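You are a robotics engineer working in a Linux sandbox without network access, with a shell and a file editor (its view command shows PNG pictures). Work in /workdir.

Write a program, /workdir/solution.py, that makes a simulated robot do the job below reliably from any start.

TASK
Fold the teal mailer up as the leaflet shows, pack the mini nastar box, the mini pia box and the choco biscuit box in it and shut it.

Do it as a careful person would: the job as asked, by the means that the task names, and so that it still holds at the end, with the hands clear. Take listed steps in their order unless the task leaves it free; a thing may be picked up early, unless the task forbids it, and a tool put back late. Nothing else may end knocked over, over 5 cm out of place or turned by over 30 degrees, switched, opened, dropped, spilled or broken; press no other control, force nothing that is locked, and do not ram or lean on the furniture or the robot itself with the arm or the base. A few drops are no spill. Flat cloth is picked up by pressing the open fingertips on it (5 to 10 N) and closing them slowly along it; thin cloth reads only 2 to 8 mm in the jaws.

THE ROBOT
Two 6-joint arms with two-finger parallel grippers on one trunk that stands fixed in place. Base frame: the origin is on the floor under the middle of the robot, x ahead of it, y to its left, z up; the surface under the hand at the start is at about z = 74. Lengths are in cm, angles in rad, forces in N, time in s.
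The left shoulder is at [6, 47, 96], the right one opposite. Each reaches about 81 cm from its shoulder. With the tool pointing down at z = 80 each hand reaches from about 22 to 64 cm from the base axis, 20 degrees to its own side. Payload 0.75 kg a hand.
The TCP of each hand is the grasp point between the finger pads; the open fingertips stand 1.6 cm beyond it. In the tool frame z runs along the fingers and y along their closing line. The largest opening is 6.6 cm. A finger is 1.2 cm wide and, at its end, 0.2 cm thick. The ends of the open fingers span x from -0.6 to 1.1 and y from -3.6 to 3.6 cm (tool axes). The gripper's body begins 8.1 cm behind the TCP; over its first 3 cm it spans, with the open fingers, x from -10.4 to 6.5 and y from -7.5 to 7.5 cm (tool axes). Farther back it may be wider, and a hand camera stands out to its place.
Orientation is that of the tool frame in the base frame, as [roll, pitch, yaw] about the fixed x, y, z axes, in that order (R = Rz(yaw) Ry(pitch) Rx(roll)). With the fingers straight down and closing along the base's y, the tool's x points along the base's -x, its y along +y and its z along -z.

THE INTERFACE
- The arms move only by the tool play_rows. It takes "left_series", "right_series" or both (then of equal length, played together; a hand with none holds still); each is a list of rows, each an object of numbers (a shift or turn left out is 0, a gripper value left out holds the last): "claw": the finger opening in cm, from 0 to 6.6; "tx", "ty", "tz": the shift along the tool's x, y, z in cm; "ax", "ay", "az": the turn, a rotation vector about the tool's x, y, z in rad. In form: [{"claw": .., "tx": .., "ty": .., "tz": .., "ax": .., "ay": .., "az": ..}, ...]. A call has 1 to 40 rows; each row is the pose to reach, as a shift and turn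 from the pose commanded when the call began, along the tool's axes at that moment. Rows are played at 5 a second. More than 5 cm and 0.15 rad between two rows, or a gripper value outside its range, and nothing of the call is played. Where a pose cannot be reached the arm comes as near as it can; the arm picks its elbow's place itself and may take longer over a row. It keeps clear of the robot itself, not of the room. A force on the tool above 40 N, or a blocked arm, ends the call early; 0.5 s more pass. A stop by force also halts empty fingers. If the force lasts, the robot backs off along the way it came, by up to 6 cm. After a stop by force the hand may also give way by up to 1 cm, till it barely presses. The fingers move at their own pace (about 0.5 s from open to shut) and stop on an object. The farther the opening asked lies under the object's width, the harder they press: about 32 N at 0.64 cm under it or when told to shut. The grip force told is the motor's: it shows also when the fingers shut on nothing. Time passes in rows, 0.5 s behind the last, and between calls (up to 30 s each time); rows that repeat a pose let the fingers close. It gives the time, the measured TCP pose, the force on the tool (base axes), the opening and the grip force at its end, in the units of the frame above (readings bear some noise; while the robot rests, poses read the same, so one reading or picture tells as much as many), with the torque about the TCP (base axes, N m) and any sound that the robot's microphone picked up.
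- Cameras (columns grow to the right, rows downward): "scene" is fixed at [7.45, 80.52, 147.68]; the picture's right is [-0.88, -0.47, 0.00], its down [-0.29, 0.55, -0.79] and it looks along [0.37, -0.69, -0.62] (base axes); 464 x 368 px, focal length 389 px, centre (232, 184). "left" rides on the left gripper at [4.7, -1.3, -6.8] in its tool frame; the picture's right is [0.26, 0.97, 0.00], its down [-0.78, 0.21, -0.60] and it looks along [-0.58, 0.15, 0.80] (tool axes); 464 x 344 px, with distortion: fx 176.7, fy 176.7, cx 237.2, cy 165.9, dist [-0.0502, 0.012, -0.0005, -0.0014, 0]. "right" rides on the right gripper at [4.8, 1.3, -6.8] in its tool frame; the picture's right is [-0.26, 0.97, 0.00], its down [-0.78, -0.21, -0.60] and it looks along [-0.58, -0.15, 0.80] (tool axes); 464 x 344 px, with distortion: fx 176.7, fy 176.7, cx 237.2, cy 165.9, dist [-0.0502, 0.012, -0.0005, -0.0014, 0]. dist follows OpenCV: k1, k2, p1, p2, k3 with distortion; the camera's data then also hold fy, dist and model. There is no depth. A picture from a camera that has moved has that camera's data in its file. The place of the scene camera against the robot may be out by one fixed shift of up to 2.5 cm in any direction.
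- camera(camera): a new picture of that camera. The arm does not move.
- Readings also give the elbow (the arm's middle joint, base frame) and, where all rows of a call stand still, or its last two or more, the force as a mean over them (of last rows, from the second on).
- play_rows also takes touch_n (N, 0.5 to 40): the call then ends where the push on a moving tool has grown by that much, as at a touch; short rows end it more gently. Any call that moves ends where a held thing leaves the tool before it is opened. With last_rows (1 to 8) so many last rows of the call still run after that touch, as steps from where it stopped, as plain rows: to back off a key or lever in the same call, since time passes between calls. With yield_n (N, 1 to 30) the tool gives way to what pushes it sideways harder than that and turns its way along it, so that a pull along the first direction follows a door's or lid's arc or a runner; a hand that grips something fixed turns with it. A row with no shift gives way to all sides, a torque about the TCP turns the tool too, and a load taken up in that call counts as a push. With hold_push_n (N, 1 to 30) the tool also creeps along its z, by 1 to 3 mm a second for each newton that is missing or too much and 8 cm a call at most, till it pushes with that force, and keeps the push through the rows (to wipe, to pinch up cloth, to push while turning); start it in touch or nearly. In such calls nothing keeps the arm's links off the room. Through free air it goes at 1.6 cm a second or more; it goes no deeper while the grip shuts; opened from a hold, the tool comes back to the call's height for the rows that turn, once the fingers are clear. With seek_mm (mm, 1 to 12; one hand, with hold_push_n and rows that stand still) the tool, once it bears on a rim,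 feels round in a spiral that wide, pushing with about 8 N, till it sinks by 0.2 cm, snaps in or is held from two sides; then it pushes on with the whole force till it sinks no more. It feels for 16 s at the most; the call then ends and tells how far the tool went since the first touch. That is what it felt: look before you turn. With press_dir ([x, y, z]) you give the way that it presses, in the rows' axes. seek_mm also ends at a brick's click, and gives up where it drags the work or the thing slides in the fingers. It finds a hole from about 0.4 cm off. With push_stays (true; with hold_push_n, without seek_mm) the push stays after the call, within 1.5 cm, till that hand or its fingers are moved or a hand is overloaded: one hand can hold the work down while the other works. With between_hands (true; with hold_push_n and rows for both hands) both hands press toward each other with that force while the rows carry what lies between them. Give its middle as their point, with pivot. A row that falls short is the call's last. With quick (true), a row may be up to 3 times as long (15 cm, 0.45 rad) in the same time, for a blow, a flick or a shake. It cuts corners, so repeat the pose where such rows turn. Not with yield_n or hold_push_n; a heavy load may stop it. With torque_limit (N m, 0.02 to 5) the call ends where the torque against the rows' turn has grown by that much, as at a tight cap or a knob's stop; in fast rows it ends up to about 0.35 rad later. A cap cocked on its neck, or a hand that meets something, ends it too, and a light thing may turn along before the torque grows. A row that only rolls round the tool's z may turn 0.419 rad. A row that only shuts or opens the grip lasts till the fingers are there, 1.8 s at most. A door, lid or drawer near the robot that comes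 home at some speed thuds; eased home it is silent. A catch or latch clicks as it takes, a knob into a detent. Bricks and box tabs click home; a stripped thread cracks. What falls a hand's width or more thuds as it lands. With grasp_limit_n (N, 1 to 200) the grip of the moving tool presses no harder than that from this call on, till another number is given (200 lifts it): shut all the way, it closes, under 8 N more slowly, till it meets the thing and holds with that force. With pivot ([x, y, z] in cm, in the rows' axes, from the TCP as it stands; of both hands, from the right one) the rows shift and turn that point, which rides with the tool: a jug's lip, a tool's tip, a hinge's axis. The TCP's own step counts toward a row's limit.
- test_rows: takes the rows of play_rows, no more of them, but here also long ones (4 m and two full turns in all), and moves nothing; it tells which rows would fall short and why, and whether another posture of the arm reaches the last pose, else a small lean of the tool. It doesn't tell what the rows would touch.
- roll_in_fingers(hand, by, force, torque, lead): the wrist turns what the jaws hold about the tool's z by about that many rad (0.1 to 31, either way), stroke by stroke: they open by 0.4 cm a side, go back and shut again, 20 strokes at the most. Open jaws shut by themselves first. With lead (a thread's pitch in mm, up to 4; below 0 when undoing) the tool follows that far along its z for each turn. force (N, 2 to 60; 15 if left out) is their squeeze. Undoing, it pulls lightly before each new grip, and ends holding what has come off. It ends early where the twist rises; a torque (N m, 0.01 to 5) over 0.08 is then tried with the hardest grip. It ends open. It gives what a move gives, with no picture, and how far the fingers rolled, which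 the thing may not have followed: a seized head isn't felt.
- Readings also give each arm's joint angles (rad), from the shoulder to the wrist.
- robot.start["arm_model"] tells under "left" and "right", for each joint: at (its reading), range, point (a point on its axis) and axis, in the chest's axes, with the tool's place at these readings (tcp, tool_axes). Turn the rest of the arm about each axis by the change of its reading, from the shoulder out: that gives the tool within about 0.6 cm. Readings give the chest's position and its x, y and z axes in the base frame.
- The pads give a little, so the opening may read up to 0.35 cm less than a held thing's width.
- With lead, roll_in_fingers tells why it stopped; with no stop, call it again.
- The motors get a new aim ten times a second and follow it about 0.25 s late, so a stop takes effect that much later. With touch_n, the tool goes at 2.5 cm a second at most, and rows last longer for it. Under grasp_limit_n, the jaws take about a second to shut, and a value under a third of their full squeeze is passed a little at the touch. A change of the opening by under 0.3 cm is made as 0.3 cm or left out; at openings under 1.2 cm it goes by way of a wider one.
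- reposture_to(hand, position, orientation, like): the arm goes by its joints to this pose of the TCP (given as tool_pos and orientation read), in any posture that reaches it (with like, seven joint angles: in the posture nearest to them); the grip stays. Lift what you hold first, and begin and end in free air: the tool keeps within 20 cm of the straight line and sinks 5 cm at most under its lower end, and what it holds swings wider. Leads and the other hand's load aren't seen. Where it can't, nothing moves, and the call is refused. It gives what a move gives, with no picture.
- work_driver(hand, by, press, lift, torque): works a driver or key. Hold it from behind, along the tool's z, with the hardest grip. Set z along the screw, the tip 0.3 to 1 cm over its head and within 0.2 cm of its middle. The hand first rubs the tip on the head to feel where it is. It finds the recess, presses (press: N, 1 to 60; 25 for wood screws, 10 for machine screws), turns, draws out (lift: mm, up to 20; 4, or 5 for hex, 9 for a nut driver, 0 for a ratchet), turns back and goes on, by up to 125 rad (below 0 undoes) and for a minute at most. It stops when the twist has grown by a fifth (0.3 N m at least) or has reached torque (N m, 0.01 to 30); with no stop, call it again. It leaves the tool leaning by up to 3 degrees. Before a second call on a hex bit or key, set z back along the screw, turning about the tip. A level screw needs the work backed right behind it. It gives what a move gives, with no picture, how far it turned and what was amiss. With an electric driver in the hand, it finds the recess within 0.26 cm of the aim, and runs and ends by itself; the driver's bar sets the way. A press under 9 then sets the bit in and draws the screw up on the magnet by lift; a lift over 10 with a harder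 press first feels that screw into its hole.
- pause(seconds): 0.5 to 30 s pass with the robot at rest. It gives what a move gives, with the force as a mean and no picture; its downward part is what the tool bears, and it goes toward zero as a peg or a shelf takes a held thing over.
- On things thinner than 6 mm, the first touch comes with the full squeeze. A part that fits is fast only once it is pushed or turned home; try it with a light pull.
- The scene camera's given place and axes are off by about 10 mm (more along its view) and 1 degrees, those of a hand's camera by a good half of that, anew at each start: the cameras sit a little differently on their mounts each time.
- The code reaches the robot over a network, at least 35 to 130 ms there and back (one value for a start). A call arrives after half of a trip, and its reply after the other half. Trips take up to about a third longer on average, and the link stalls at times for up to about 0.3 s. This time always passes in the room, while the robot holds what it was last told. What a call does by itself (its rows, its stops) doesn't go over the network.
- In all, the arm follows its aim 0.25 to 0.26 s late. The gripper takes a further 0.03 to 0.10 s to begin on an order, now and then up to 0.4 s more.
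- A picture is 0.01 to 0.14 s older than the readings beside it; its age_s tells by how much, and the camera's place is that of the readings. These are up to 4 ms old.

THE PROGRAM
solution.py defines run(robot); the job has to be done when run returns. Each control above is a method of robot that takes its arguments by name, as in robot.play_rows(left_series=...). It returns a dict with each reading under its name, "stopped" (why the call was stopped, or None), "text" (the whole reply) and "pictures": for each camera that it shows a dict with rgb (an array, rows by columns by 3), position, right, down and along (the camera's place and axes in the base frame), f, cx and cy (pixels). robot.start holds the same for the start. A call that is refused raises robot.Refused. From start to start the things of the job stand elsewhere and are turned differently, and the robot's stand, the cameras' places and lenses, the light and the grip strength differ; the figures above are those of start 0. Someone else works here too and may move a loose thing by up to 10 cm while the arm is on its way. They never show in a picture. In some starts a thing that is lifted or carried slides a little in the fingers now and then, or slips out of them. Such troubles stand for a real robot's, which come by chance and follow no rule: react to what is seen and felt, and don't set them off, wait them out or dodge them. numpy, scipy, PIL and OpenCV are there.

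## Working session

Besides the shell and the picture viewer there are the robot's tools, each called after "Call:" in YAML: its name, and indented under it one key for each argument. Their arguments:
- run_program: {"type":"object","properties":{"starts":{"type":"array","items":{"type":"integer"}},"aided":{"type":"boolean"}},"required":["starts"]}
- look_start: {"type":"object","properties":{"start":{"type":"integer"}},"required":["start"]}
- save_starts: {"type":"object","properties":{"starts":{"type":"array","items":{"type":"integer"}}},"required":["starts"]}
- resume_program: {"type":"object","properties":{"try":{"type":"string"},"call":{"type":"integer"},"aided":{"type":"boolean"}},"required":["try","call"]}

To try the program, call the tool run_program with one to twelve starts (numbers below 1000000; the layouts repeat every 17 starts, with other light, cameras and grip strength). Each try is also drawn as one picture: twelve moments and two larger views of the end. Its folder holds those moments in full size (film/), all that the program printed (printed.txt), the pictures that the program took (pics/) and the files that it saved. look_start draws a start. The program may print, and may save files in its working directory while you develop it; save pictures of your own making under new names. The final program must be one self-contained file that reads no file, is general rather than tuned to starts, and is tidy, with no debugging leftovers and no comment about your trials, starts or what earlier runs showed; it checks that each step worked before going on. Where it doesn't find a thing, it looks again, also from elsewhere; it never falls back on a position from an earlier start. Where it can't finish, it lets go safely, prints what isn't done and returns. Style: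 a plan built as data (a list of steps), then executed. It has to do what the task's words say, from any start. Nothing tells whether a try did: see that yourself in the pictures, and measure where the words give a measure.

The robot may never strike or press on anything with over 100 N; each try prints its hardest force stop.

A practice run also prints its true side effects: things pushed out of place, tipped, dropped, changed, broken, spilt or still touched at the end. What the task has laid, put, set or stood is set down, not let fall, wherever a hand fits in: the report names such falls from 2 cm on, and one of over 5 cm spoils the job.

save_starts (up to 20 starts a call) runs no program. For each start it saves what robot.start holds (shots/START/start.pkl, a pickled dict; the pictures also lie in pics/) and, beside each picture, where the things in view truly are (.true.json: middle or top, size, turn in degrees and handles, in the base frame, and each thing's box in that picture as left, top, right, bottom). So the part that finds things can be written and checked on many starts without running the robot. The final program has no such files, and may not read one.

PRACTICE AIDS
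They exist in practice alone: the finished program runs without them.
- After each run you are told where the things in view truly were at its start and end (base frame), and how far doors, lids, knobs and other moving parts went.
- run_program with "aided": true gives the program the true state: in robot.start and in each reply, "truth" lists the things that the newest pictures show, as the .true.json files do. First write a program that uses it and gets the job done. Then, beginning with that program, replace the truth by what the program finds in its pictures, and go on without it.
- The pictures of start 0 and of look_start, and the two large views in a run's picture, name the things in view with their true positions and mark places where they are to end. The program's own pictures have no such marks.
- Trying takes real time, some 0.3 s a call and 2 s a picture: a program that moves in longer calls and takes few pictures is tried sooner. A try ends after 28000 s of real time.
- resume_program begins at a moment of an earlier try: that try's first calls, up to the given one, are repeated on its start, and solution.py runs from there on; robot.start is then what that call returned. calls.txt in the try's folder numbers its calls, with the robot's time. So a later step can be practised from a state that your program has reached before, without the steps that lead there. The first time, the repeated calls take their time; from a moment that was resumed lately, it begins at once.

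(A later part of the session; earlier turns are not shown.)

```bash
cd /workdir; ls; ls src dev runs; wc -l src/*.py dev/*.py; cat src/core.py
```

```text
dev
geo.py
leaf.png
m.png
pics
r.png
rect.py
runs
shots
solution.py
src
start0
dev:
__pycache__
a1.py
a2.py
a3.py
a4.py
a5.py
a6.py
a7.py
build.sh
dev.py
dry.py
e1.py
e2.py
e3.py
e4.py
e5.py
e6.py
e7.py
lg.sh
lib0.py
lib1.py
lib2.py
mont.py
proto.py
shape.py
vis0.py

runs:
002_start5
003_start5
004_start5
005_start5
006_start5
007_start5
008_start5
009_start5
010_start5
011_start5
012_start5
013_start5
014_start5
015_start5
016_start5
017_start5
018_start5
019_start5

src:
core.py
fold.py
model.py
  203 src/core.py
  183 src/fold.py
   86 src/model.py
   20 dev/a1.py
   40 dev/a2.py
   19 dev/a3.py
   15 dev/a4.py
   39 dev/a5.py
   17 dev/a6.py
   18 dev/a7.py
   95 dev/dev.py
   15 dev/dry.py
   15 dev/e1.py
   23 dev/e2.py
   11 dev/e3.py
   31 dev/e4.py
   27 dev/e5.py
   32 dev/e6.py
   17 dev/e7.py
   65 dev/lib0.py
  113 dev/lib1.py
  130 dev/lib2.py
    9 dev/mont.py
   53 dev/proto.py
   60 dev/shape.py
   64 dev/vis0.py
 1400 total
import numpy as np
import cv2
from scipy.ndimage import map_coordinates
from scipy.optimize import least_squares
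from scipy.spatial.transform import Rotation

HANDS = ('left', 'right')
SIDE = {'left': -1, 'right': 1}
OTHER = {'left': 'right', 'right': 'left'}
UP = np.array([0, 0, 1.0])
OPEN = 6.6
TIP = np.array([0.42, 0, 1.72])                      # middle of the fingertips, tool frame
JOINTS = [0, 1, 3, 4, 5, 6]
STIFFNESS = np.array([75, 250, 227, 78, 100, 10.4])  # N m / rad
LAG = np.array([4.5, 11, 8, 3, 3.5, 7]) * 1e-3       # rad by which friction holds a joint back


class Trouble(Exception):
    """A step did not work out."""


def sind(a):
    return np.sin(np.radians(a))


def cosd(a):
    return np.cos(np.radians(a))


def unit(v):
    v = np.asarray(v, float)
    return v / np.linalg.norm(v)


def rot(v):
    return cv2.Rodrigues(np.asarray(v, float))[0]


def rotvec(R):
    return Rotation.from_matrix(R).as_rotvec()


def wrap(a, period=360):
    return (a + period / 2) % period - period / 2


def span(a, b, step):
    """Values from a (left out) to b in even steps."""
    return np.linspace(a, b, int(np.ceil(abs(b - a) / step)) + 1)[1:]


class Aim:
    """Where the middle of the fingertips is to be, how the tool lies, its opening and the force it exerts."""

    def __init__(self, p, R, claw, push=(0, 0, 0)):
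        self.p, self.R, self.claw, self.push = np.array(p, float), R, claw, np.array(push, float)

    def but(self, shift=0.0, back=0.0, claw=None, push=None):
        return Aim(self.p + shift - back * self.R[:, 2], self.R, self.claw if claw is None else claw,
                   self.push if push is None else push)

    def towards(self, other, f):
        return Aim(self.p + f * (other.p - self.p), self.R @ rot(f * rotvec(self.R.T @ other.R)),
                   self.claw + f * (other.claw - self.claw), self.push + f * (other.push - self.push))


class Arm:
    """Kinematics of one arm, with the offsets between its read and its true joint angles."""

    def __init__(self, model, chest):
        self.at = np.array(model['at'])[JOINTS]
        self.low, self.high = np.array(model['range'])[JOINTS].T + [[0.03], [-0.03]]
        self.points = np.array(model['point'])[JOINTS] + chest
        self.axes = [unit(model['axis'][j]) for j in JOINTS]
        self.tcp = np.array(model['tcp']) + chest
        self.tool = Rotation.from_matrix(np.array(model['tool_axes']).T).as_matrix()
        self.offsets = np.zeros(6)
        self.lag = np.zeros(6)
        self.q = self.q_aim = self.q_sent = self.aim = self.width = None

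    def chain(self, q):
        R, t, axes, points = np.eye(3), np.zeros(3), [], []
        for axis, point, angle in zip(self.axes, self.points, q - self.at):
            axes.append(R @ axis)
            points.append(R @ point + t)
            turn = rot(axis * angle)
            t, R = t + R @ (point - turn @ point), R @ turn
        return R @ self.tcp + t, R @ self.tool, np.array(axes), np.array(points)

    def tip(self, q):
        p, R, axes, points = self.chain(q + self.offsets)
        return p + R @ TIP, R, axes, points

    def solve(self, aim, q):
        """Joint angles near q that reach the aim, or None."""
        for _ in range(60):
            p, R, axes, points = self.tip(q)
            error = np.r_[aim.p - p, 20 * rotvec(aim.R @ R.T)]
            if np.abs(error).max() < 0.004:
                return q
            J = np.vstack([np.cross(axes, p - points).T, 20 * axes.T])
            step = np.linalg.solve(J.T @ J + 0.05 * np.eye(6), J.T @ error)
            q = np.clip(q + step / max(1, np.abs(step).max() / 0.3), self.low, self.high)
        return None

    def posture(self, aim):
        """Joint angles for the aim with the elbow up and the wrist bent down, or None."""
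        x, y, _ = aim.p - 21.7 * aim.R[:, 2] - self.points[1]
        for roll in (0, -1.6, 1.6, -2.8, 2.8):
            q = self.solve(aim, np.array([np.arctan2(y, x) * self.axes[0][2], 0.4, 1.3, 0, 1.2, roll]))
            if q is not None and q[4] > 0.15 and q[2] > 0.3 and abs(q[3]) < 2.3:
                return q
        return None

    def command(self, q, push):
        """Joint angles to send so that the soft joints come to q and exert the push."""
        self.lag = np.clip(self.lag + 3 * (q - self.q_aim), -LAG, LAG)
        self.q_aim = q
        p, _, axes, points = self.tip(q)
        return q + self.lag + np.cross(axes, p - points) @ push / 100 / STIFFNESS

    def settle(self):
        """Take the measured pose as the commanded one."""
        self.q_aim = self.q_sent = self.q
        self.lag = np.zeros(6)
        self.aim = Aim(*self.tip(self.q)[:2], self.aim.claw if self.aim else self.width)


class Rig:
    """Moves the two arms."""

    def __init__(self, robot):
        self.robot = robot
        start = robot.start
        start = dev.start(robot)  #DEV
        self.arms = {h: Arm(start['arm_model'][h], start['chest position']) for h in HANDS}
        self.note(start)
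        for arm in self.arms.values():
            arm.settle()

    def note(self, reply):
        self.reply = reply
        for hand, arm in self.arms.items():
            arm.q = np.array(reply[hand + '_joint angles'])[JOINTS]
            arm.width = reply[hand + '_gripper_width']

    def play(self, hand, track, **options):
        """Play a list of (joint angles, aim); returns False if the robot cut it short."""
        arm = self.arms[hand]
        dev.check(self, hand, track)  #DEV
        rows, last = [], arm.q_sent
        for q, aim in track:
            sent = arm.command(q, aim.push)
            (p0, R0), (p1, R1) = arm.chain(last)[:2], arm.chain(sent)[:2]
            parts = int(max(np.linalg.norm(p1 - p0) / 4.6, np.linalg.norm(rotvec(R0.T @ R1)) / 0.14)) + 1
            rows += [(last + (sent - last) * (k + 1) / parts, aim) for k in range(parts)]
            last = sent
        for first in range(0, len(rows), 40):
            p0, R0 = arm.chain(arm.q_sent)[:2]
            series = []
            for arm.q_sent, arm.aim in rows[first:first + 40]:
                p, R = arm.chain(arm.q_sent)[:2]
                values = np.r_[R0.T @ (p - p0), rotvec(R0.T @ R), np.clip(arm.aim.claw, 0, OPEN)]
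                series.append(dict(zip(('tx', 'ty', 'tz', 'ax', 'ay', 'az', 'claw'), map(float, values))))
            dev.before(self)  #DEV
            self.note(self.robot.play_rows(**{hand + '_series': series}, **options))
            dev.moved(self, hand)  #DEV
            if self.reply['stopped']:
                arm.settle()
                return False
        return True

    def go(self, hand, *aims, step=1.0, rest=1, **options):
        """Move the fingertips along straight lines through the aims, step cm a row."""
        arm = self.arms[hand]
        track, q, last = [], arm.q_aim, arm.aim
        for aim in aims:
            rows = max(1, np.linalg.norm(aim.p - last.p) / step, np.linalg.norm(aim.push - last.push) / 3,
                       np.linalg.norm(rotvec(last.R.T @ aim.R)) / 0.11)
            for f in span(0, 1, 1 / rows + 1e-9):
                between = last.towards(aim, f)
                between.angles = getattr(aim, 'angles', None)  #DEV
                q = arm.solve(between, q)
                if q is None:
                    raise Trouble(f'the {hand} hand cannot reach {between.p.round()}')
                track.append((q, between))
            last = aim
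        return self.play(hand, track + track[-1:] * rest, **options)

    def swing(self, hand, aim):
        """Move through free air by the joints."""
        arm = self.arms[hand]
        goal = arm.posture(aim)
        if goal is None:
            raise Trouble(f'the {hand} hand cannot reach {aim.p.round()}')
        rows = max(np.abs(goal - arm.q_aim).max() / 0.12, np.linalg.norm(aim.p - arm.aim.p) / 3.5, 1)
        return self.play(hand, [(arm.q_aim + f * (goal - arm.q_aim), aim) for f in span(0, 1, 1 / rows)])

    def grip(self, hand, claw, limit=200, rest=3):
        return self.go(hand, self.arms[hand].aim.but(claw=claw), rest=rest, grasp_limit_n=limit)

    def wait(self, seconds):
        self.note(self.robot.pause(seconds=seconds))
```

```bash
cd /workdir; cat src/model.py src/fold.py
```

```text
# The mailer. Its frame: u along the long side, v toward the lid, w up; fold angles in degrees.
TABLE = 74.0
CARD = 0.3
WALL_V, WALL_H, EAR_U, SIDE_U, LID_V, WING_U, FLAP_V = 4.9, 7.3, 8.48, 8.83, 12.19, 7.68, 21.66
TOP_U, INNER_U, END_U, WING_TIP = 16.12, 16.8, 23.92, (14.0, 17.6)


def mirrored(half):
    return half + [(-u, v) for u, v in half[::-1]]


def panel_table():
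    """name: (parent, point on the hinge, hinge axis, outline in the flat blank)"""
    table = {
        'base': (None, None, None, mirrored([(SIDE_U, -4.9), (SIDE_U, 4.9)])),
        'front': ('base', (0, -WALL_V), (-1, 0, 0), mirrored([(8.45, -4.9), (8.45, -12.2)])),
        'back': ('base', (0, WALL_V), (1, 0, 0), mirrored([(8.45, 4.9), (8.45, LID_V)])),
        'lid': ('back', (0, LID_V), (1, 0, 0), mirrored([(7.7, LID_V), (7.7, FLAP_V)])),
        'flap': ('lid', (0, FLAP_V), (1, 0, 0),
                 mirrored([(7.2, FLAP_V), (7.2, 26.3), (6.95, 27.3), (6.2, 28.08), (5.2, 28.35)])),
    }
    ear = [(8.45, 5.2), (12.5, 5.2), (12.86, 5.6), (12.86, 10.45), (10.3, 11.9), (8.45, 12.0)]
    wing = [(7.7, 12.45), (9.3, 12.8), (10.7, 13.5), (12.3, 14.7), (14.0, 16.5), (14.0, 18.7), (7.7, 21.03)]
    for hand, s in SIDE.items():
        for name, parent, u, outline in (
                ('front ear', 'front', EAR_U, [(u, -v) for u, v in ear]),
                ('back ear', 'back', EAR_U, ear),
                ('wing', 'lid', WING_U, wing),
                ('outer', 'base', SIDE_U, [(SIDE_U, -5), (TOP_U, -5), (TOP_U, 5), (SIDE_U, 5)]),
                ('top', hand + ' outer', TOP_U, [(TOP_U, -4.62), (INNER_U, -4.62), (INNER_U, 4.62), (TOP_U, 4.62)]),
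                ('inner', hand + ' top', INNER_U, [(INNER_U, -4.62), (END_U, -4.33), (END_U, 4.33), (INNER_U, 4.62)])):
            table[f'{hand} {name}'] = (parent, (s * u, 0), (0, -s, 0), [(s * a, b) for a, b in outline])
    return table


PANELS = panel_table()


def panel_pose(name, angles):
    """Rotation and shift that take a panel from the flat blank to its folded place."""
    parent, point, axis, _ = PANELS[name]
    if parent is None:
        return np.eye(3), np.zeros(3)
    R, t = panel_pose(parent, angles)
    turn, point = rot(np.radians(angles.get(name, 0)) * np.array(axis)), np.array([*point, CARD / 2])
    return R @ turn, t + R @ (point - turn @ point)


def folded(name, point, angles):
    R, t = panel_pose(name, angles)
    return np.asarray(point, float) @ R.T + t


def heading(azimuth, elevation):
    return np.array([cosd(elevation) * cosd(azimuth), cosd(elevation) * sind(azimuth), sind(elevation)])


class Mailer:
    """What is known of the mailer: its place and its fold angles."""

    def __init__(self, x, y, yaw):
        self.pose = np.array([x, y, yaw], float)
        self.angles = {name: 0.0 for name in PANELS if name != 'base'}

    @property
    def R(self):
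        return rot(UP * np.radians(self.pose[2]))

    def world(self, point):
        return np.asarray(point, float) @ self.R.T + [*self.pose[:2], TABLE]

    def local(self, point):
        return (np.asarray(point, float) - [*self.pose[:2], TABLE]) @ self.R

    def aim(self, tip, wrist, across, claw, lens, push=(0, 0, 0), centred=False):
        """An aim given in the mailer's frame.

        One fingertip (or with centred, the middle of both) is at tip, the wrist lies in the direction wrist,
        the other finger in the direction across, and the hand's camera is on the side lens."""
        z = -unit(wrist)
        y = unit(np.asarray(across, float) - z * (z @ across))
        middle = np.asarray(tip, float) + (0 if centred else claw / 2 * y)
        y = y * np.sign(np.cross(y, z) @ lens)
        return Aim(self.world(middle), self.R @ np.column_stack([np.cross(y, z), y, z]), claw, self.R @ push)


WALL_SIGN = {'front': -1, 'back': 1}
KEEP = 0.59          # part of a fold that stays after it was held for some seconds


def tag(aim, angles):  #DEV
    aim.angles = angles  #DEV
    return aim  #DEV


class Folding:
    """The moves that fold the mailer."""

    def reach(self, hand, aim, back=0.0, up=5.0):
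        """Swing to a place clear of the aim and come to it in a straight line."""
        self.rig.swing(hand, aim.but(UP * up, back))
        self.rig.go(hand, aim, step=1.5)

    def leave(self, hand, back=0.0, up=5.0, out=0.0):
        aim = self.rig.arms[hand].aim.but(push=(0, 0, 0))
        self.rig.go(hand, aim, aim.but(UP * up + self.box.R @ [SIDE[hand] * out, 0, 0], back), step=2, rest=0)

    def hold(self, hand, u, v, force=22):
        """Press the blank on the table with both open fingertips."""
        s = SIDE[hand]
        aim = self.box.aim((u, v, CARD + 0.32), heading(0, 52) * [s, 1, 1], (0, 1, 0), OPEN, (s, 0, 0), centred=True)
        self.reach(hand, aim.but(UP), back=3)
        self.rig.go(hand, aim, aim.but(push=-UP * force), step=0.4, rest=2)

    def pry(self, hand, panel, edge, v, lens, folds):
        """Raise a flat panel by its cut edge: the closing jaw presses on the edge and friction carries it."""
        box, rig, s = self.box, self.rig, SIDE[hand]

        def at(tip, claw=OPEN, push=(0, 0, 0)):
            aim = box.aim(tip, heading(0, 81) * [s, 1, 1], (-s, 0, 0), OPEN, lens, push)
            return aim.but(claw=claw)

        self.reach(hand, at((s * (edge + 1), v, 1.2)))
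        rig.go(hand, at((s * (edge + 0.7), v, 0.1)), at((s * (edge + 0.1), v, 0.05)),
               at((s * (edge - 0.1), v, 0.05), push=(-8 * s, 0, 0)), step=0.3)
        rig.grip(hand, 0, limit=9)
        path = []
        for f in span(0, 1, 0.1):
            angles = {name: angle * f for name, angle in folds.items()}
            tilt = sum(angles.values())
            tip = folded(panel, (s * edge, v, 0.05), angles)
            path.append(tag(at(tip, 0, (-8 * s * cosd(tilt), 0, -3 * sind(tilt))), angles))
        rig.go(hand, *path, step=0.5)
        rig.wait(3)
        self.peek(hand, 'pried')
        rig.go(hand, rig.arms[hand].aim.but(box.R @ [s, 0, 0.3], claw=OPEN, push=(0, 0, 0)), grasp_limit_n=200)
        self.leave(hand, out=1.5, up=3)
        box.angles.update({name: angle * 0.5 for name, angle in folds.items()})
        self.peek(hand, 'free')

    def raise_wall(self, hand, wall, top=100):
        """Slide one finger under the raised ear and the wall, and swing the wall up."""
        box, rig, s, t = self.box, self.rig, SIDE[hand], WALL_SIGN[wall]
        wrist, v = heading(0, 37) * [s, 1, 1], t * 10.5

        def at(tip, roll=0):
            across = heading(180, 53) * [s, 1, 1] * cosd(roll) + np.array([0, -t, 0]) * sind(roll)
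            lens = np.cross(wrist, across) * -s
            return box.aim(tip, wrist, across, OPEN, lens)

        def on(angle):
            gap = 0.7 * max(0, cosd(1.2 * angle))
            return tag(at(folded(wall, (s * 7.0, v, -gap), {wall: angle}), 0.7 * max(0, angle - 15)), {wall: angle})

        self.reach(hand, at((s * 14.2, v, 1.5)))
        rig.go(hand, at((s * 13.8, v, 0.6)), at((s * 10, v, 0.6)), at((s * 8.8, v, 0.9)), on(15), step=0.6)
        self.peek(hand, 'under')
        rig.go(hand, *map(on, span(15, top, 8)))
        rig.wait(4)
        self.peek(hand, 'up')
        box.angles[wall] = top * KEEP
        rig.go(hand, *[tag(on(a), None) for a in span(top, top * KEEP - 15, 10)])
        self.leave(hand, out=9, up=2)
        self.peek(hand, 'free')

    def crease_wall(self, hand, wall, top):
        """Press a half raised wall down toward the base, so that it springs back to upright."""
        box, rig, s, t = self.box, self.rig, SIDE[hand], WALL_SIGN[wall]

        def on(angle, u=6.0, gap=0.0):
            wrist = heading(t * np.interp(angle, [60, 130], [28, 5]), np.interp(angle, [60, 130], [32, 45])) * [s, 1, 1]
            gap += np.interp(angle, [50, 110], [1.0, 0.15])
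            tip = folded(wall, (s * u, t * 11, -gap), {wall: angle})
            return box.aim(tip, wrist, (0, 1, 0), 0, -UP)

        start = box.angles[wall] - 5
        self.reach(hand, on(start, 14, 1.5), back=2, up=3)
        rig.go(hand, on(start, gap=1), *[tag(on(a), {wall: a}) for a in span(start, top, 8)])
        rig.wait(6)
        self.peek(hand, 'down')
        box.angles[wall] = top * KEEP
        end = top * KEEP - 15
        rig.go(hand, *[tag(on(a), {wall: max(a, top * KEEP)}) for a in span(top, end, 10)], on(end, 14, 1), step=1.5)
        self.leave(hand, out=3, up=3)
        self.peek(hand, 'free')

    def crease_tab(self, hand, panel, t, v, hinge, reach, top, elevation):
        """Fold an ear or a wing in and squeeze it toward the panel it hangs on, the other finger behind that."""
        box, rig, s = self.box, self.rig, SIDE[hand]
        parent = PANELS[panel][0]
        R = panel_pose(parent, box.angles)[0]
        behind = -R[:, 2]
        wrist = np.array([s * cosd(elevation), 0, 0]) + R[:, 1] * t * sind(elevation)

        def on(angle, gap=0.0):
            angles = {**box.angles, panel: angle}
            tip = folded(panel, (s * (hinge + reach), v, -gap), angles)
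            face = folded(parent, (0, v, 0), angles)
            claw = (face - tip) @ behind + np.interp(angle, [0, 40, 100, 125], [2.2, 0.8, 0.8, 0])
            return tag(box.aim(tip, wrist, behind, claw, -UP), {panel: angle})

        start = box.angles[panel]
        first = on(start - 5, 1.0)
        self.rig.swing(hand, first.but(UP, back=7))
        rig.go(hand, tag(first, None), step=1.5)
        rig.go(hand, *map(on, span(start, top, 9)))
        rig.wait(6)
        self.peek(hand, 'down')
        box.angles[panel] = top * KEEP
        rig.go(hand, *[tag(on(a), {panel: max(a, top * KEEP)}) for a in span(top, top * KEEP - 20, 12)])
        self.leave(hand, back=7, up=1)
        self.peek(hand, 'free')

    def raise_side(self, hand):
        """Slide one finger under the side wall and stand it up."""
        box, rig, s = self.box, self.rig, SIDE[hand]
        outer, v = hand + ' outer', -1.5

        def at(tip, elevation=37, lean=0):
            wrist = heading(0, elevation) * [s, 1, 1] - [0, sind(lean), 0]
            return box.aim(tip, wrist, heading(90 + elevation, 0)[[0, 2, 1]] * [s, 1, 1], OPEN, (0, 1, 0))

        def on(angle):
            elevation = max(37, angle - 8)
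            gap = 1.6 * max(0, sind(elevation - 7 - angle))
            return tag(at(folded(outer, (s * 14.6, v, -gap), {outer: angle}), elevation, angle / 9), {outer: angle})

        self.reach(hand, at((s * 25.5, v, 1.8)))
        rig.go(hand, at((s * 24.5, v, 0.7)), at((s * 18.3, v, 0.65)), at((s * 16.8, v, 0.9)), on(16), step=0.7)
        self.peek(hand, 'under')
        rig.go(hand, *map(on, span(16, 92, 8)))
        rig.wait(4)
        self.peek(hand, 'up')
        box.angles[outer] = 90 * KEEP
        rig.go(hand, *[tag(on(a), {outer: max(a, 53)}) for a in span(92, 44, 10)])
        self.leave(hand, back=11, up=0)
        self.peek(hand, 'free')

    def roll_side(self, hand):
        """One finger keeps the outer wall up while the other rolls the inner wall over and down."""
        box, rig, s = self.box, self.rig, SIDE[hand]
        v = -1.5

        def on(angle, reach=4.8):
            angles = {hand + ' outer': 90, hand + ' top': angle / 2, hand + ' inner': angle / 2}
            inside = folded(hand + ' inner', (s * (INNER_U + reach), v, 0), angles)
            outside = np.array([s * (SIDE_U + 0.15), v, np.interp(angle, [40, 90, 180], [6.4, 5.2, 7.45 - reach])])
            across = unit(inside - outside)
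            wrist = np.cross(across, [0, s, 0]) * -1 - [0, sind(np.interp(angle, [40, 120], [0, 9])), 0]
            return tag(box.aim(outside, wrist, across, np.linalg.norm(inside - outside), (0, 1, 0)), angles)

        first = on(40)
        rig.swing(hand, first.but(box.R @ [s * 11, 0, 1]))
        rig.go(hand, tag(first.but(box.R @ [s * 5, 0, -0.7]), None), tag(first.but(box.R @ [s * 2, 0, 0]), first.angles), first)
        self.peek(hand, 'up')
        rig.go(hand, *map(on, span(40, 100, 8)))
        self.peek(hand, 'flat')
        rig.go(hand, *map(on, span(100, 165, 8)))
        self.peek(hand, 'down')
        rig.go(hand, on(180))
        self.peek(hand, 'home')
        rig.grip(hand, 0)
        self.peek(hand, 'squeezed')
        box.angles.update(on(180).angles)
        rig.grip(hand, 3)
        self.leave(hand, up=7)
        self.peek(hand, 'free')
```

```bash
cd /workdir; cat dev/proto.py dev/dev.py dev/shape.py dev/build.sh dev/dry.py dev/lg.sh
```

```text
CAL={'left':[-0.71,-0.42,0.41,1.94,-2.44,-1.59],'right':[0.23,0.34,-0.18,-0.53,-2.94,5.58]}
class Job(Folding):
    def __init__(self,robot):
        dev.JOB=self; self.robot=robot; self.rig=Rig(robot)
        for h,a in self.rig.arms.items(): a.offsets=np.radians(CAL[h]); a.settle()
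        self.box=Mailer(35.66,5.76,-81.5)
    def peek(self,cam,tag='',sync=False):
        dev.snap(f'{self.rig.reply["clock"]:04.0f}_{tag}')
        tr=dev.seen(cam,self.robot.camera(camera=cam),tag)
        if dev.DRY: return
        if tag in('free','sync'):
            self.box.angles.update(dev.true_angles(tr))
            if 'teal mailer' in tr: self.box.pose=dev.true_pose(tr)+[.76,-.04,0]
    def park(self,hand):
        s=SIDE[hand]
        self.rig.swing(hand,self.box.aim((s*22,-3,16),heading(0,50)*[s,1,1],(0,1,0),OPEN,(s,0,0),centred=True))
    def drag(self,hand,goal):
        for i in range(3):
            e=np.array(goal)-self.box.pose
            if np.abs(e[:2]).max()<1 and abs(e[2])<2.5: break
            self.hold(hand,SIDE[hand]*2,3,12); a=self.rig.arms[hand].aim; new=Mailer(*goal)
            self.rig.go(hand,Aim(new.world(self.box.local(a.p)),new.R@self.box.R.T@a.R,a.claw,a.push),step=.7)
            self.box.pose=np.array(goal,float); self.leave(hand); self.peek(hand,'sync')
    def show(self): self.peek('scene','sync')
def run(robot):
    job=Job(robot)
    try:
        skip=RESUME is not None
        for name,steps in PLAN:
            if skip and name==RESUME[1]: skip=False; dev.restore(RESUME[0],name)
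            if skip: continue
            dev.checkpoint(name)
            for f,*args in steps: dev.log('-',f,*args); getattr(job,f)(*args)
            if name==UNTIL: break
        dev.checkpoint('end')
    except Trouble as e: dev.log('TROUBLE',e)
    finally: dev.save()
L,R='left','right'
PLAN=[('drag',[('park',R),('drag',L,(37,0,-90)),('show',)]),
 ('pry back',[('hold',L,-6,8),('pry',R,'right back ear',12.86,8,(0,-1,0),{'right back ear':45}),('leave',L)]),
 ('pry front',[('hold',L,-6,-8),('pry',R,'right front ear',12.86,-8,(0,-1,0),{'right front ear':45}),('leave',L)]),
 ('raise back',[('hold',L,-15,0),('raise_wall',R,'back')]),
 ('crease back',[('crease_wall',R,'back',148)]),
 ('raise front',[('raise_wall',R,'front')]),
 ('crease front',[('crease_wall',R,'front',148),('show',)]),
 ('right ears',[('crease_tab',R,'right back ear',1,8.4,EAR_U,3.4,150,27),('crease_tab',R,'right front ear',-1,-8.4,EAR_U,3.4,150,27)]),
 ('left ears',[('leave',L),('park',L),('hold',R,13,0),('crease_tab',L,'left back ear',1,8.4,EAR_U,3.4,150,27),('crease_tab',L,'left front ear',-1,-8.4,EAR_U,3.4,150,27),('show',)]),
 ('pry right',[('leave',R),('hold',L,-13,0),('pry',R,'right inner',END_U,-2.6,(0,-1,0),{'right top':28,'right inner':30})]),
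 ('raise right',[('raise_side',R)]),
 ('roll right',[('roll_side',R),('show',)]),
]
"""dev hooks: logging, truth, clearance, checkpoints"""
import pickle,sys,os,numpy as np,cv2
sys.path.insert(0,'/workdir/dev'); import shape
from scipy.spatial import cKDTree
np.set_printoptions(precision=2,suppress=True,linewidth=200)
M=None; JOB=None; DRY=False; LOGF=None; TRUTH={}; REC=[]; SNAP=[]; QUIET=False; IGNORE=()
def log(*a):
    global LOGF
    if LOGF is None: LOGF=open('log.txt','w')
    print(*a,file=LOGF,flush=True)
def start(robot):
    TRUTH.update({t['name']:t for t in robot.start.get('truth',[])})
    if 'arm_model' in robot.start: return robot.start
    r=dict(robot.pause(seconds=.5)); r['arm_model']=pickle.load(open('/workdir/shots/5/start.pkl','rb'))['arm_model']; return r
def before(rig):
    if DRY: rig.robot.dry(rig)
def loc(p): return JOB.box.local(p) if getattr(JOB,'box',None) else p
def moved(rig,h):
    a=rig.arms[h]; r=rig.reply; R=JOB.box.R if getattr(JOB,'box',None) else np.eye(3)
    f=lambda v:' '.join('%.1f'%x for x in v)
    if not QUIET or r['stopped']: log(f"{r['clock']:.0f} {h[0]} [{f(loc(a.aim.p))}] e",' '.join('%.2f'%x for x in (a.tip(a.q)[0]-a.aim.p)@R),'F',' '.join('%.0f'%x for x in np.array(r.get(h+'_mean force',r[h+'_force']))@R),'w',a.width,'STOP '+str(r['stopped'])[:90] if r['stopped'] else '')
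    extra=[l[:130] for l in r['text'].split('\n') if l.strip() and not l.startswith(('left_','right_','chest','clock','left joints','right joints','stops so'))]
    if extra: log('   ',extra)
def panel_points(box):
    out={}
    for n,(_,_,_,o) in M.PANELS.items():
        if n not in _PP:
            o=np.array(o,np.float32); lo,hi=o.min(0),o.max(0)
            G=np.stack(np.meshgrid(np.arange(lo[0],hi[0]+.01,.4),np.arange(lo[1],hi[1]+.01,.4)),-1).reshape(-1,2)
            G=G[[cv2.pointPolygonTest(o,(float(x),float(y)),False)>=0 for x,y in G]]; _PP[n]=np.c_[G,np.full(len(G),.15)]
        out[n]=box.world(M.folded(n,_PP[n],box.angles))
    return out
_PP={}
NF=2*len(shape.FING)
def check(rig,h,track):
    if not DRY and not os.environ.get('CHECK'): return
    o=rig.arms[M.OTHER[h]]; CO=shape.armcloud(o,o.q_aim,o.aim.claw); a=rig.arms[h]; box=getattr(JOB,'box',None); worst={}
    PP=panel_points(box) if box else {}
    for k in sorted({*range(0,len(track),2),len(track)-1}):
        q,aim=track[k]; C=shape.armcloud(a,q,aim.claw); ang=getattr(aim,'angles',None)
        if ang: 
            keep=dict(box.angles); box.angles.update(ang); PP=panel_points(box); box.angles=keep
        g={'hands':shape.gap(CO,C)-1,'stand':shape.standgap(C)-.5,'table':C[NF:,2].min()-74,'j5':q[4]*3,'j3':q[2]*2,'j6':(3.1-abs(q[5]))*5}
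        T=cKDTree(C[NF:]); Fi=cKDTree(C[:NF][np.tile(shape.FING[:,2]<-3,2)]); TO=cKDTree(CO[np.r_[np.tile(shape.FING[:,2]<-2,2),np.ones(len(CO)-NF,bool)]])
        for n,P in PP.items():
            g['body-'+n]=T.query(P,distance_upper_bound=3)[0].min(); g['fing-'+n]=Fi.query(P,distance_upper_bound=3)[0].min()+.6
            if ang: g['other-'+n]=TO.query(P,distance_upper_bound=3)[0].min()+.4
        for n,v in g.items():
            if v<worst.get(n,(1.0,))[0]: worst[n]=(v,k)
    if worst: log('   CLOSE',h[0],loc(track[-1][1].p).round(1),len(track),' '.join(f'{n}:{v:.1f}@{k}' for n,(v,k) in worst.items()))
def snap(tag=''):
    if not DRY: return
    b=JOB.box; items=[(M.folded(n,np.c_[np.array(o),np.full(len(o),.15)],b.angles),(0,150,150),True) for n,(_,_,_,o) in M.PANELS.items()]
    for h,c in (('left',(200,0,0)),('right',(0,0,200))):
        a=JOB.rig.arms[h]; items.append((b.local(shape.armcloud(a,a.q_aim,a.aim.claw)),c,False))
    cv2.imwrite(f'/tmp/dry/{tag}.png',shape.views(items)[...,::-1])
NAMES={'front':'front wall','back':'back wall','lid':'lid','flap':'tuck flap'}
for _h in ('left','right'):
    NAMES.update({f'{_h} {a}':f'{_h} {b}' for a,b in (('front ear','front ear'),('back ear','back ear'),('wing','lid wing'),('outer','outer wall'),('top','wall top'),('inner','inner wall'))})
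def true_angles(tr): return {n:tr['teal mailer '+t]['now'] for n,t in NAMES.items() if 'teal mailer '+t in tr}
def true_pose(tr):
    if 'teal mailer' not in tr: return None
    t=tr['teal mailer']; p=np.array([*t['centre'][:2],t['yaw']],float); A=[np.array([0,0.])];B=[p[:2]]; ang=true_angles(TRUTH)
    for n,v in NAMES.items():
        if 'teal mailer '+v in tr and (n.endswith('outer') or n in('front','back') or (n.endswith(('top','inner')) and abs(ang.get(n.split()[0]+' outer',9))<1)): A.append(M.PANELS[n][1]);B.append(tr['teal mailer '+v]['pivot'][:2])
    A=np.array(A)@[1,1j];B=np.array(B)@[1,1j]; a=A-A.mean(); z=(B-B.mean())@a.conj()+150*np.exp(1j*np.radians(p[2])); z/=abs(z); c=B.mean()-z*A.mean()
    return np.array([c.real,c.imag,np.degrees(np.angle(z))])
def short(n): return ''.join(w[0] for w in n.split()) if ' ' in n else n
def seen(cam,reply,tag=''):
    tr={t['name']:t for t in reply.get('truth',[])}; TRUTH.update(tr); rig=JOB.rig
    REC.append(dict(cam=cam,pic=reply['pictures'][cam],q={h:a.q for h,a in rig.arms.items()},w={h:a.width for h,a in rig.arms.items()},truth=tr,tag=tag,clock=rig.reply['clock'],box=(JOB.box.pose.copy(),dict(JOB.box.angles)) if getattr(JOB,'box',None) else None))
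    if tr and not DRY:
        t=tr.get('teal mailer')
        log('  see',cam[0],tag,' '.join(f'{short(n)}={v:.0f}' for n,v in sorted(true_angles(tr).items()) if abs(v)>.9),true_pose(tr).round(1) if t else '','tilt %d'%t['tilt'] if t and t['tilt'] else '')
    return tr
def checkpoint(name):
    st={k:v for k,v in JOB.__dict__.items() if k not in('rig','robot')}
    pickle.dump((pack(st),{h:pack({k:v for k,v in a.__dict__.items()}) for h,a in JOB.rig.arms.items()}),open(f'cp_{name.replace(" ","_")}.pkl','wb'))
    log('==',name,'at',JOB.rig.reply['clock'])
def pack(o):
    if isinstance(o,dict): return {k:pack(v) for k,v in o.items()}
    if isinstance(o,list): return [pack(v) for v in o]
    if hasattr(o,'__dict__') and hasattr(M,type(o).__name__): return ('OBJ',type(o).__name__,pack(o.__dict__))
    return o
def unpack(o):
    if isinstance(o,dict): return {k:unpack(v) for k,v in o.items()}
    if isinstance(o,list): return [unpack(v) for v in o]
    if isinstance(o,tuple) and len(o)==3 and isinstance(o[0],str) and o[0]=='OBJ':
        x=object.__new__(getattr(M,o[1])); x.__dict__.update(unpack(o[2])); return x
    return o
def restore(run,name):
    st,arms=pickle.load(open(f'/workdir/runs/{run}/cp_{name.replace(" ","_")}.pkl','rb'))
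    JOB.__dict__.update(unpack(st))
    for h,a in JOB.rig.arms.items(): a.__dict__.update(unpack(arms[h]))
def save(): pickle.dump(REC,open('rec.pkl','wb'))
"""dev only: gripper point cloud, clearance and drawing"""
import numpy as np, cv2
from scipy.spatial import cKDTree
def _box(x,y,z,st=.8):
    g=[np.linspace(a,b,max(2,int((b-a)/st)+1)) for a,b in (x,y,z)]
    P=np.stack(np.meshgrid(*g),-1).reshape(-1,3)
    k=sum((P[:,i]==g[i][0])|(P[:,i]==g[i][-1]) for i in range(3))>0
    return P[k]
# tip frame: origin between the fingertips
BODY=np.vstack([_box((-2.1,1.7),(-7.6,7.6),(-11.7,-9.1)),_box((-4,1),(-2.6,2.6),(-16.3,-11.7)),_box((-10.9,-6.5),(-2.1,2.1),(-14.5,-10.8)),
  _box((-6.5,-4),(-1.5,1.5),(-15.3,-13)),_box((3.9,6.1),(-2.4,2.4),(-10.3,-8.2)),_box((-2.9,2.2),(-2.9,2.9),(-23,-16.3))])
_F=[]
for d in np.arange(0,9.2,.4):
    yi=np.interp(d,[0,5.4,9.2],[0,.65,.7]); yo=np.interp(d,[0,2,4,5.5,9.2],[.15,1.05,2,2.5,2.6]); x0=np.interp(d,[0,6.5,9.2],[-.5,-2.9,-2.2]); x1=np.interp(d,[0,6.5,9.2],[.5,2.4,1.8])
    for x in np.linspace(x0,x1,5): _F+=[(x,yi,-d),(x,yo,-d)]
FING=np.array(_F)
def cloud(p,R,w):
    f=FING+[0,w/2,0]; return np.vstack([f,f*[1,-1,1],BODY])@R.T+p
def armcloud(a,q,w):
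    p,R,A,P=a.tip(q); C=cloud(p,R,w); wr=p-R[:,2]*21.7; el=P[2]
    d=(el-wr)/np.linalg.norm(el-wr); e1=np.cross(d,[0,0,1.]); e1/=np.linalg.norm(e1); e2=np.cross(d,e1)
    T=np.array([wr+d*t+3.2*(np.cos(k)*e1+np.sin(k)*e2) for t in np.arange(-2,28,2.) for k in np.arange(8)*np.pi/4])
    return np.vstack([C,T])
def gap(A,B): return cKDTree(A).query(B)[0].min()
def standgap(C): 
    d=np.c_[C[:,0]-17,C[:,2]-83.5]; return np.where((d>0).all(1),np.linalg.norm(d,axis=1),d.max(1)).min()
def _rot(ax,a): return cv2.Rodrigues(np.array(ax,float)*np.radians(a))[0]
def panels(A):
    """A: dict of angles -> {name: polygon in mailer frame}"""
    out={}; I=(np.eye(3),np.zeros(3))
    def hinge(T,pt,ax,a):
        Q=_rot(ax,a); pt=np.array([*pt,.15]); return T[0]@Q,T[1]+T[0]@(pt-Q@pt)
    def put(n,T,poly): out[n]=np.c_[np.array(poly,float),np.full(len(poly),.15)]@T[0].T+T[1]
    g=lambda n:A.get(n,0)
    put('base',I,[(-8.83,-4.9),(8.83,-4.9),(8.83,4.9),(-8.83,4.9)])
    W={}
    for n,t in (('f',-1),('b',1)):
        W[n]=hinge(I,(0,4.9*t),(t,0,0),g(n+'w')); put(n+'w',W[n],[(-8.45,4.9*t),(8.45,4.9*t),(8.45,12.2*t),(-8.45,12.2*t)])
    L=hinge(W['b'],(0,12.19),(1,0,0),g('lid')); put('lid',L,[(-7.7,12.19),(7.7,12.19),(7.7,21.66),(-7.7,21.66)])
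    put('tf',hinge(L,(0,21.66),(1,0,0),g('tf')),[(-7.2,21.66),(7.2,21.66),(7.2,26.3),(6.2,28.08),(5.2,28.35),(-5.2,28.35),(-6.2,28.08),(-7.2,26.3)])
    for m,s in (('l',-1),('r',1)):
        for n,t in (('f',-1),('b',1)):
            put(m+n+'e',hinge(W[n],(8.48*s,0),(0,-s,0),g(m+n+'e')),[(u*s,v*t) for u,v in [(8.48,5.2),(12.5,5.2),(12.86,5.6),(12.86,10.45),(10.3,11.9),(8.48,12)]])
        T=hinge(I,(8.83*s,0),(0,-s,0),g(m+'ow')); put(m+'ow',T,[(8.83*s,-5),(16.12*s,-5),(16.12*s,5),(8.83*s,5)])
        T=hinge(T,(16.12*s,0),(0,-s,0),g(m+'wt')); put(m+'wt',T,[(16.12*s,-4.62),(16.8*s,-4.62),(16.8*s,4.62),(16.12*s,4.62)])
        T=hinge(T,(16.8*s,0),(0,-s,0),g(m+'iw')); put(m+'iw',T,[(16.8*s,-4.62),(23.92*s,-4.33),(23.92*s,4.33),(16.8*s,4.62)])
        put(m+'lw',hinge(L,(7.68*s,0),(0,-s,0),g(m+'lw')),[(u*s,v) for u,v in [(7.68,12.45),(9.3,12.8),(10.7,13.5),(12.3,14.7),(14,16.5),(14,18.7),(7.68,21.03)]])
    return out
def views(items,S=9):
    """items: list of (points or polygon in mailer frame, colour, is_polygon)"""
    ims=[]
    for i,j,ri,rj in ((0,1,(-30,30),(-24,30)),(0,2,(-30,30),(-3,32)),(1,2,(-24,30),(-3,32))):
        im=np.full((54*S,(ri[1]-ri[0])*S,3),255,np.uint8); f=lambda P:np.c_[(P[:,i]-ri[0])*S,(rj[1]-P[:,j])*S].astype(np.int32)
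        if j==2: cv2.line(im,(0,rj[1]*S),(2000,rj[1]*S),(0,0,0),1)
        for P,c,poly in items:
            if poly: cv2.polylines(im,[f(P)],True,c,2)
            else:
                for x,y in f(P): cv2.circle(im,(int(x),int(y)),1,c,-1)
        ims.append(im)
    return np.hstack(ims)
#!/bin/bash
# build.sh "<RESUME>" "<UNTIL>"
cd /workdir
{ echo "import sys; sys.path.insert(0,'/workdir/dev'); import dev, types"; cat src/core.py src/model.py src/fold.py dev/proto.py; echo "RESUME=${1:-None}; UNTIL=${2:-None}"; echo "dev.M=types.SimpleNamespace(**globals())"; } > solution.py
import sys,pickle,runpy,os,glob,numpy as np
os.chdir('/workdir'); sys.path[:0]=['/workdir','/workdir/dev']; import rect,dev
g=runpy.run_path('/workdir/solution.py'); S=int(os.environ.get('S',5))
class Fake:
    def __init__(s):
        s.start=pickle.load(open(f'/workdir/shots/{S}/start.pkl','rb')); s.start['truth']=list(rect.truth(S).values()); s.r=dict(s.start); s.r['text']=''; s.r['stopped']=None
    def dry(s,rig):
        for h,a in rig.arms.items():
            q=np.zeros(7); q[g['JOINTS']]=a.q_aim; s.r[h+'_joint angles']=q; s.r[h+'_gripper_width']=a.aim.claw
    def play_rows(s,**k):
        s.r['clock']+=.5+.2*len(k.get('left_series',k.get('right_series'))); return dict(s.r)
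    def camera(s,camera): return s.start
    def pause(s,seconds): s.r['clock']+=seconds; return dict(s.r)
os.makedirs('/tmp/dry',exist_ok=True); [os.remove(f) for f in glob.glob('/tmp/dry/*.png')]; f=Fake(); os.chdir('/tmp/dry'); dev.DRY=True; dev.QUIET=True; g['run'](f)
print(''.join(l for l in open('log.txt') if not l.startswith('==')),'dry time',f.r['clock'])
#!/bin/bash
cat $(ls -d /workdir/runs/* | tail -1)/log.txt | grep -v 'IK MISS' | sed 's/dq \[[^]]*\]//; s/  */ /g; s/\[ /[/g' | cut -c1-${2:-150} | tail -${1:-50}
```

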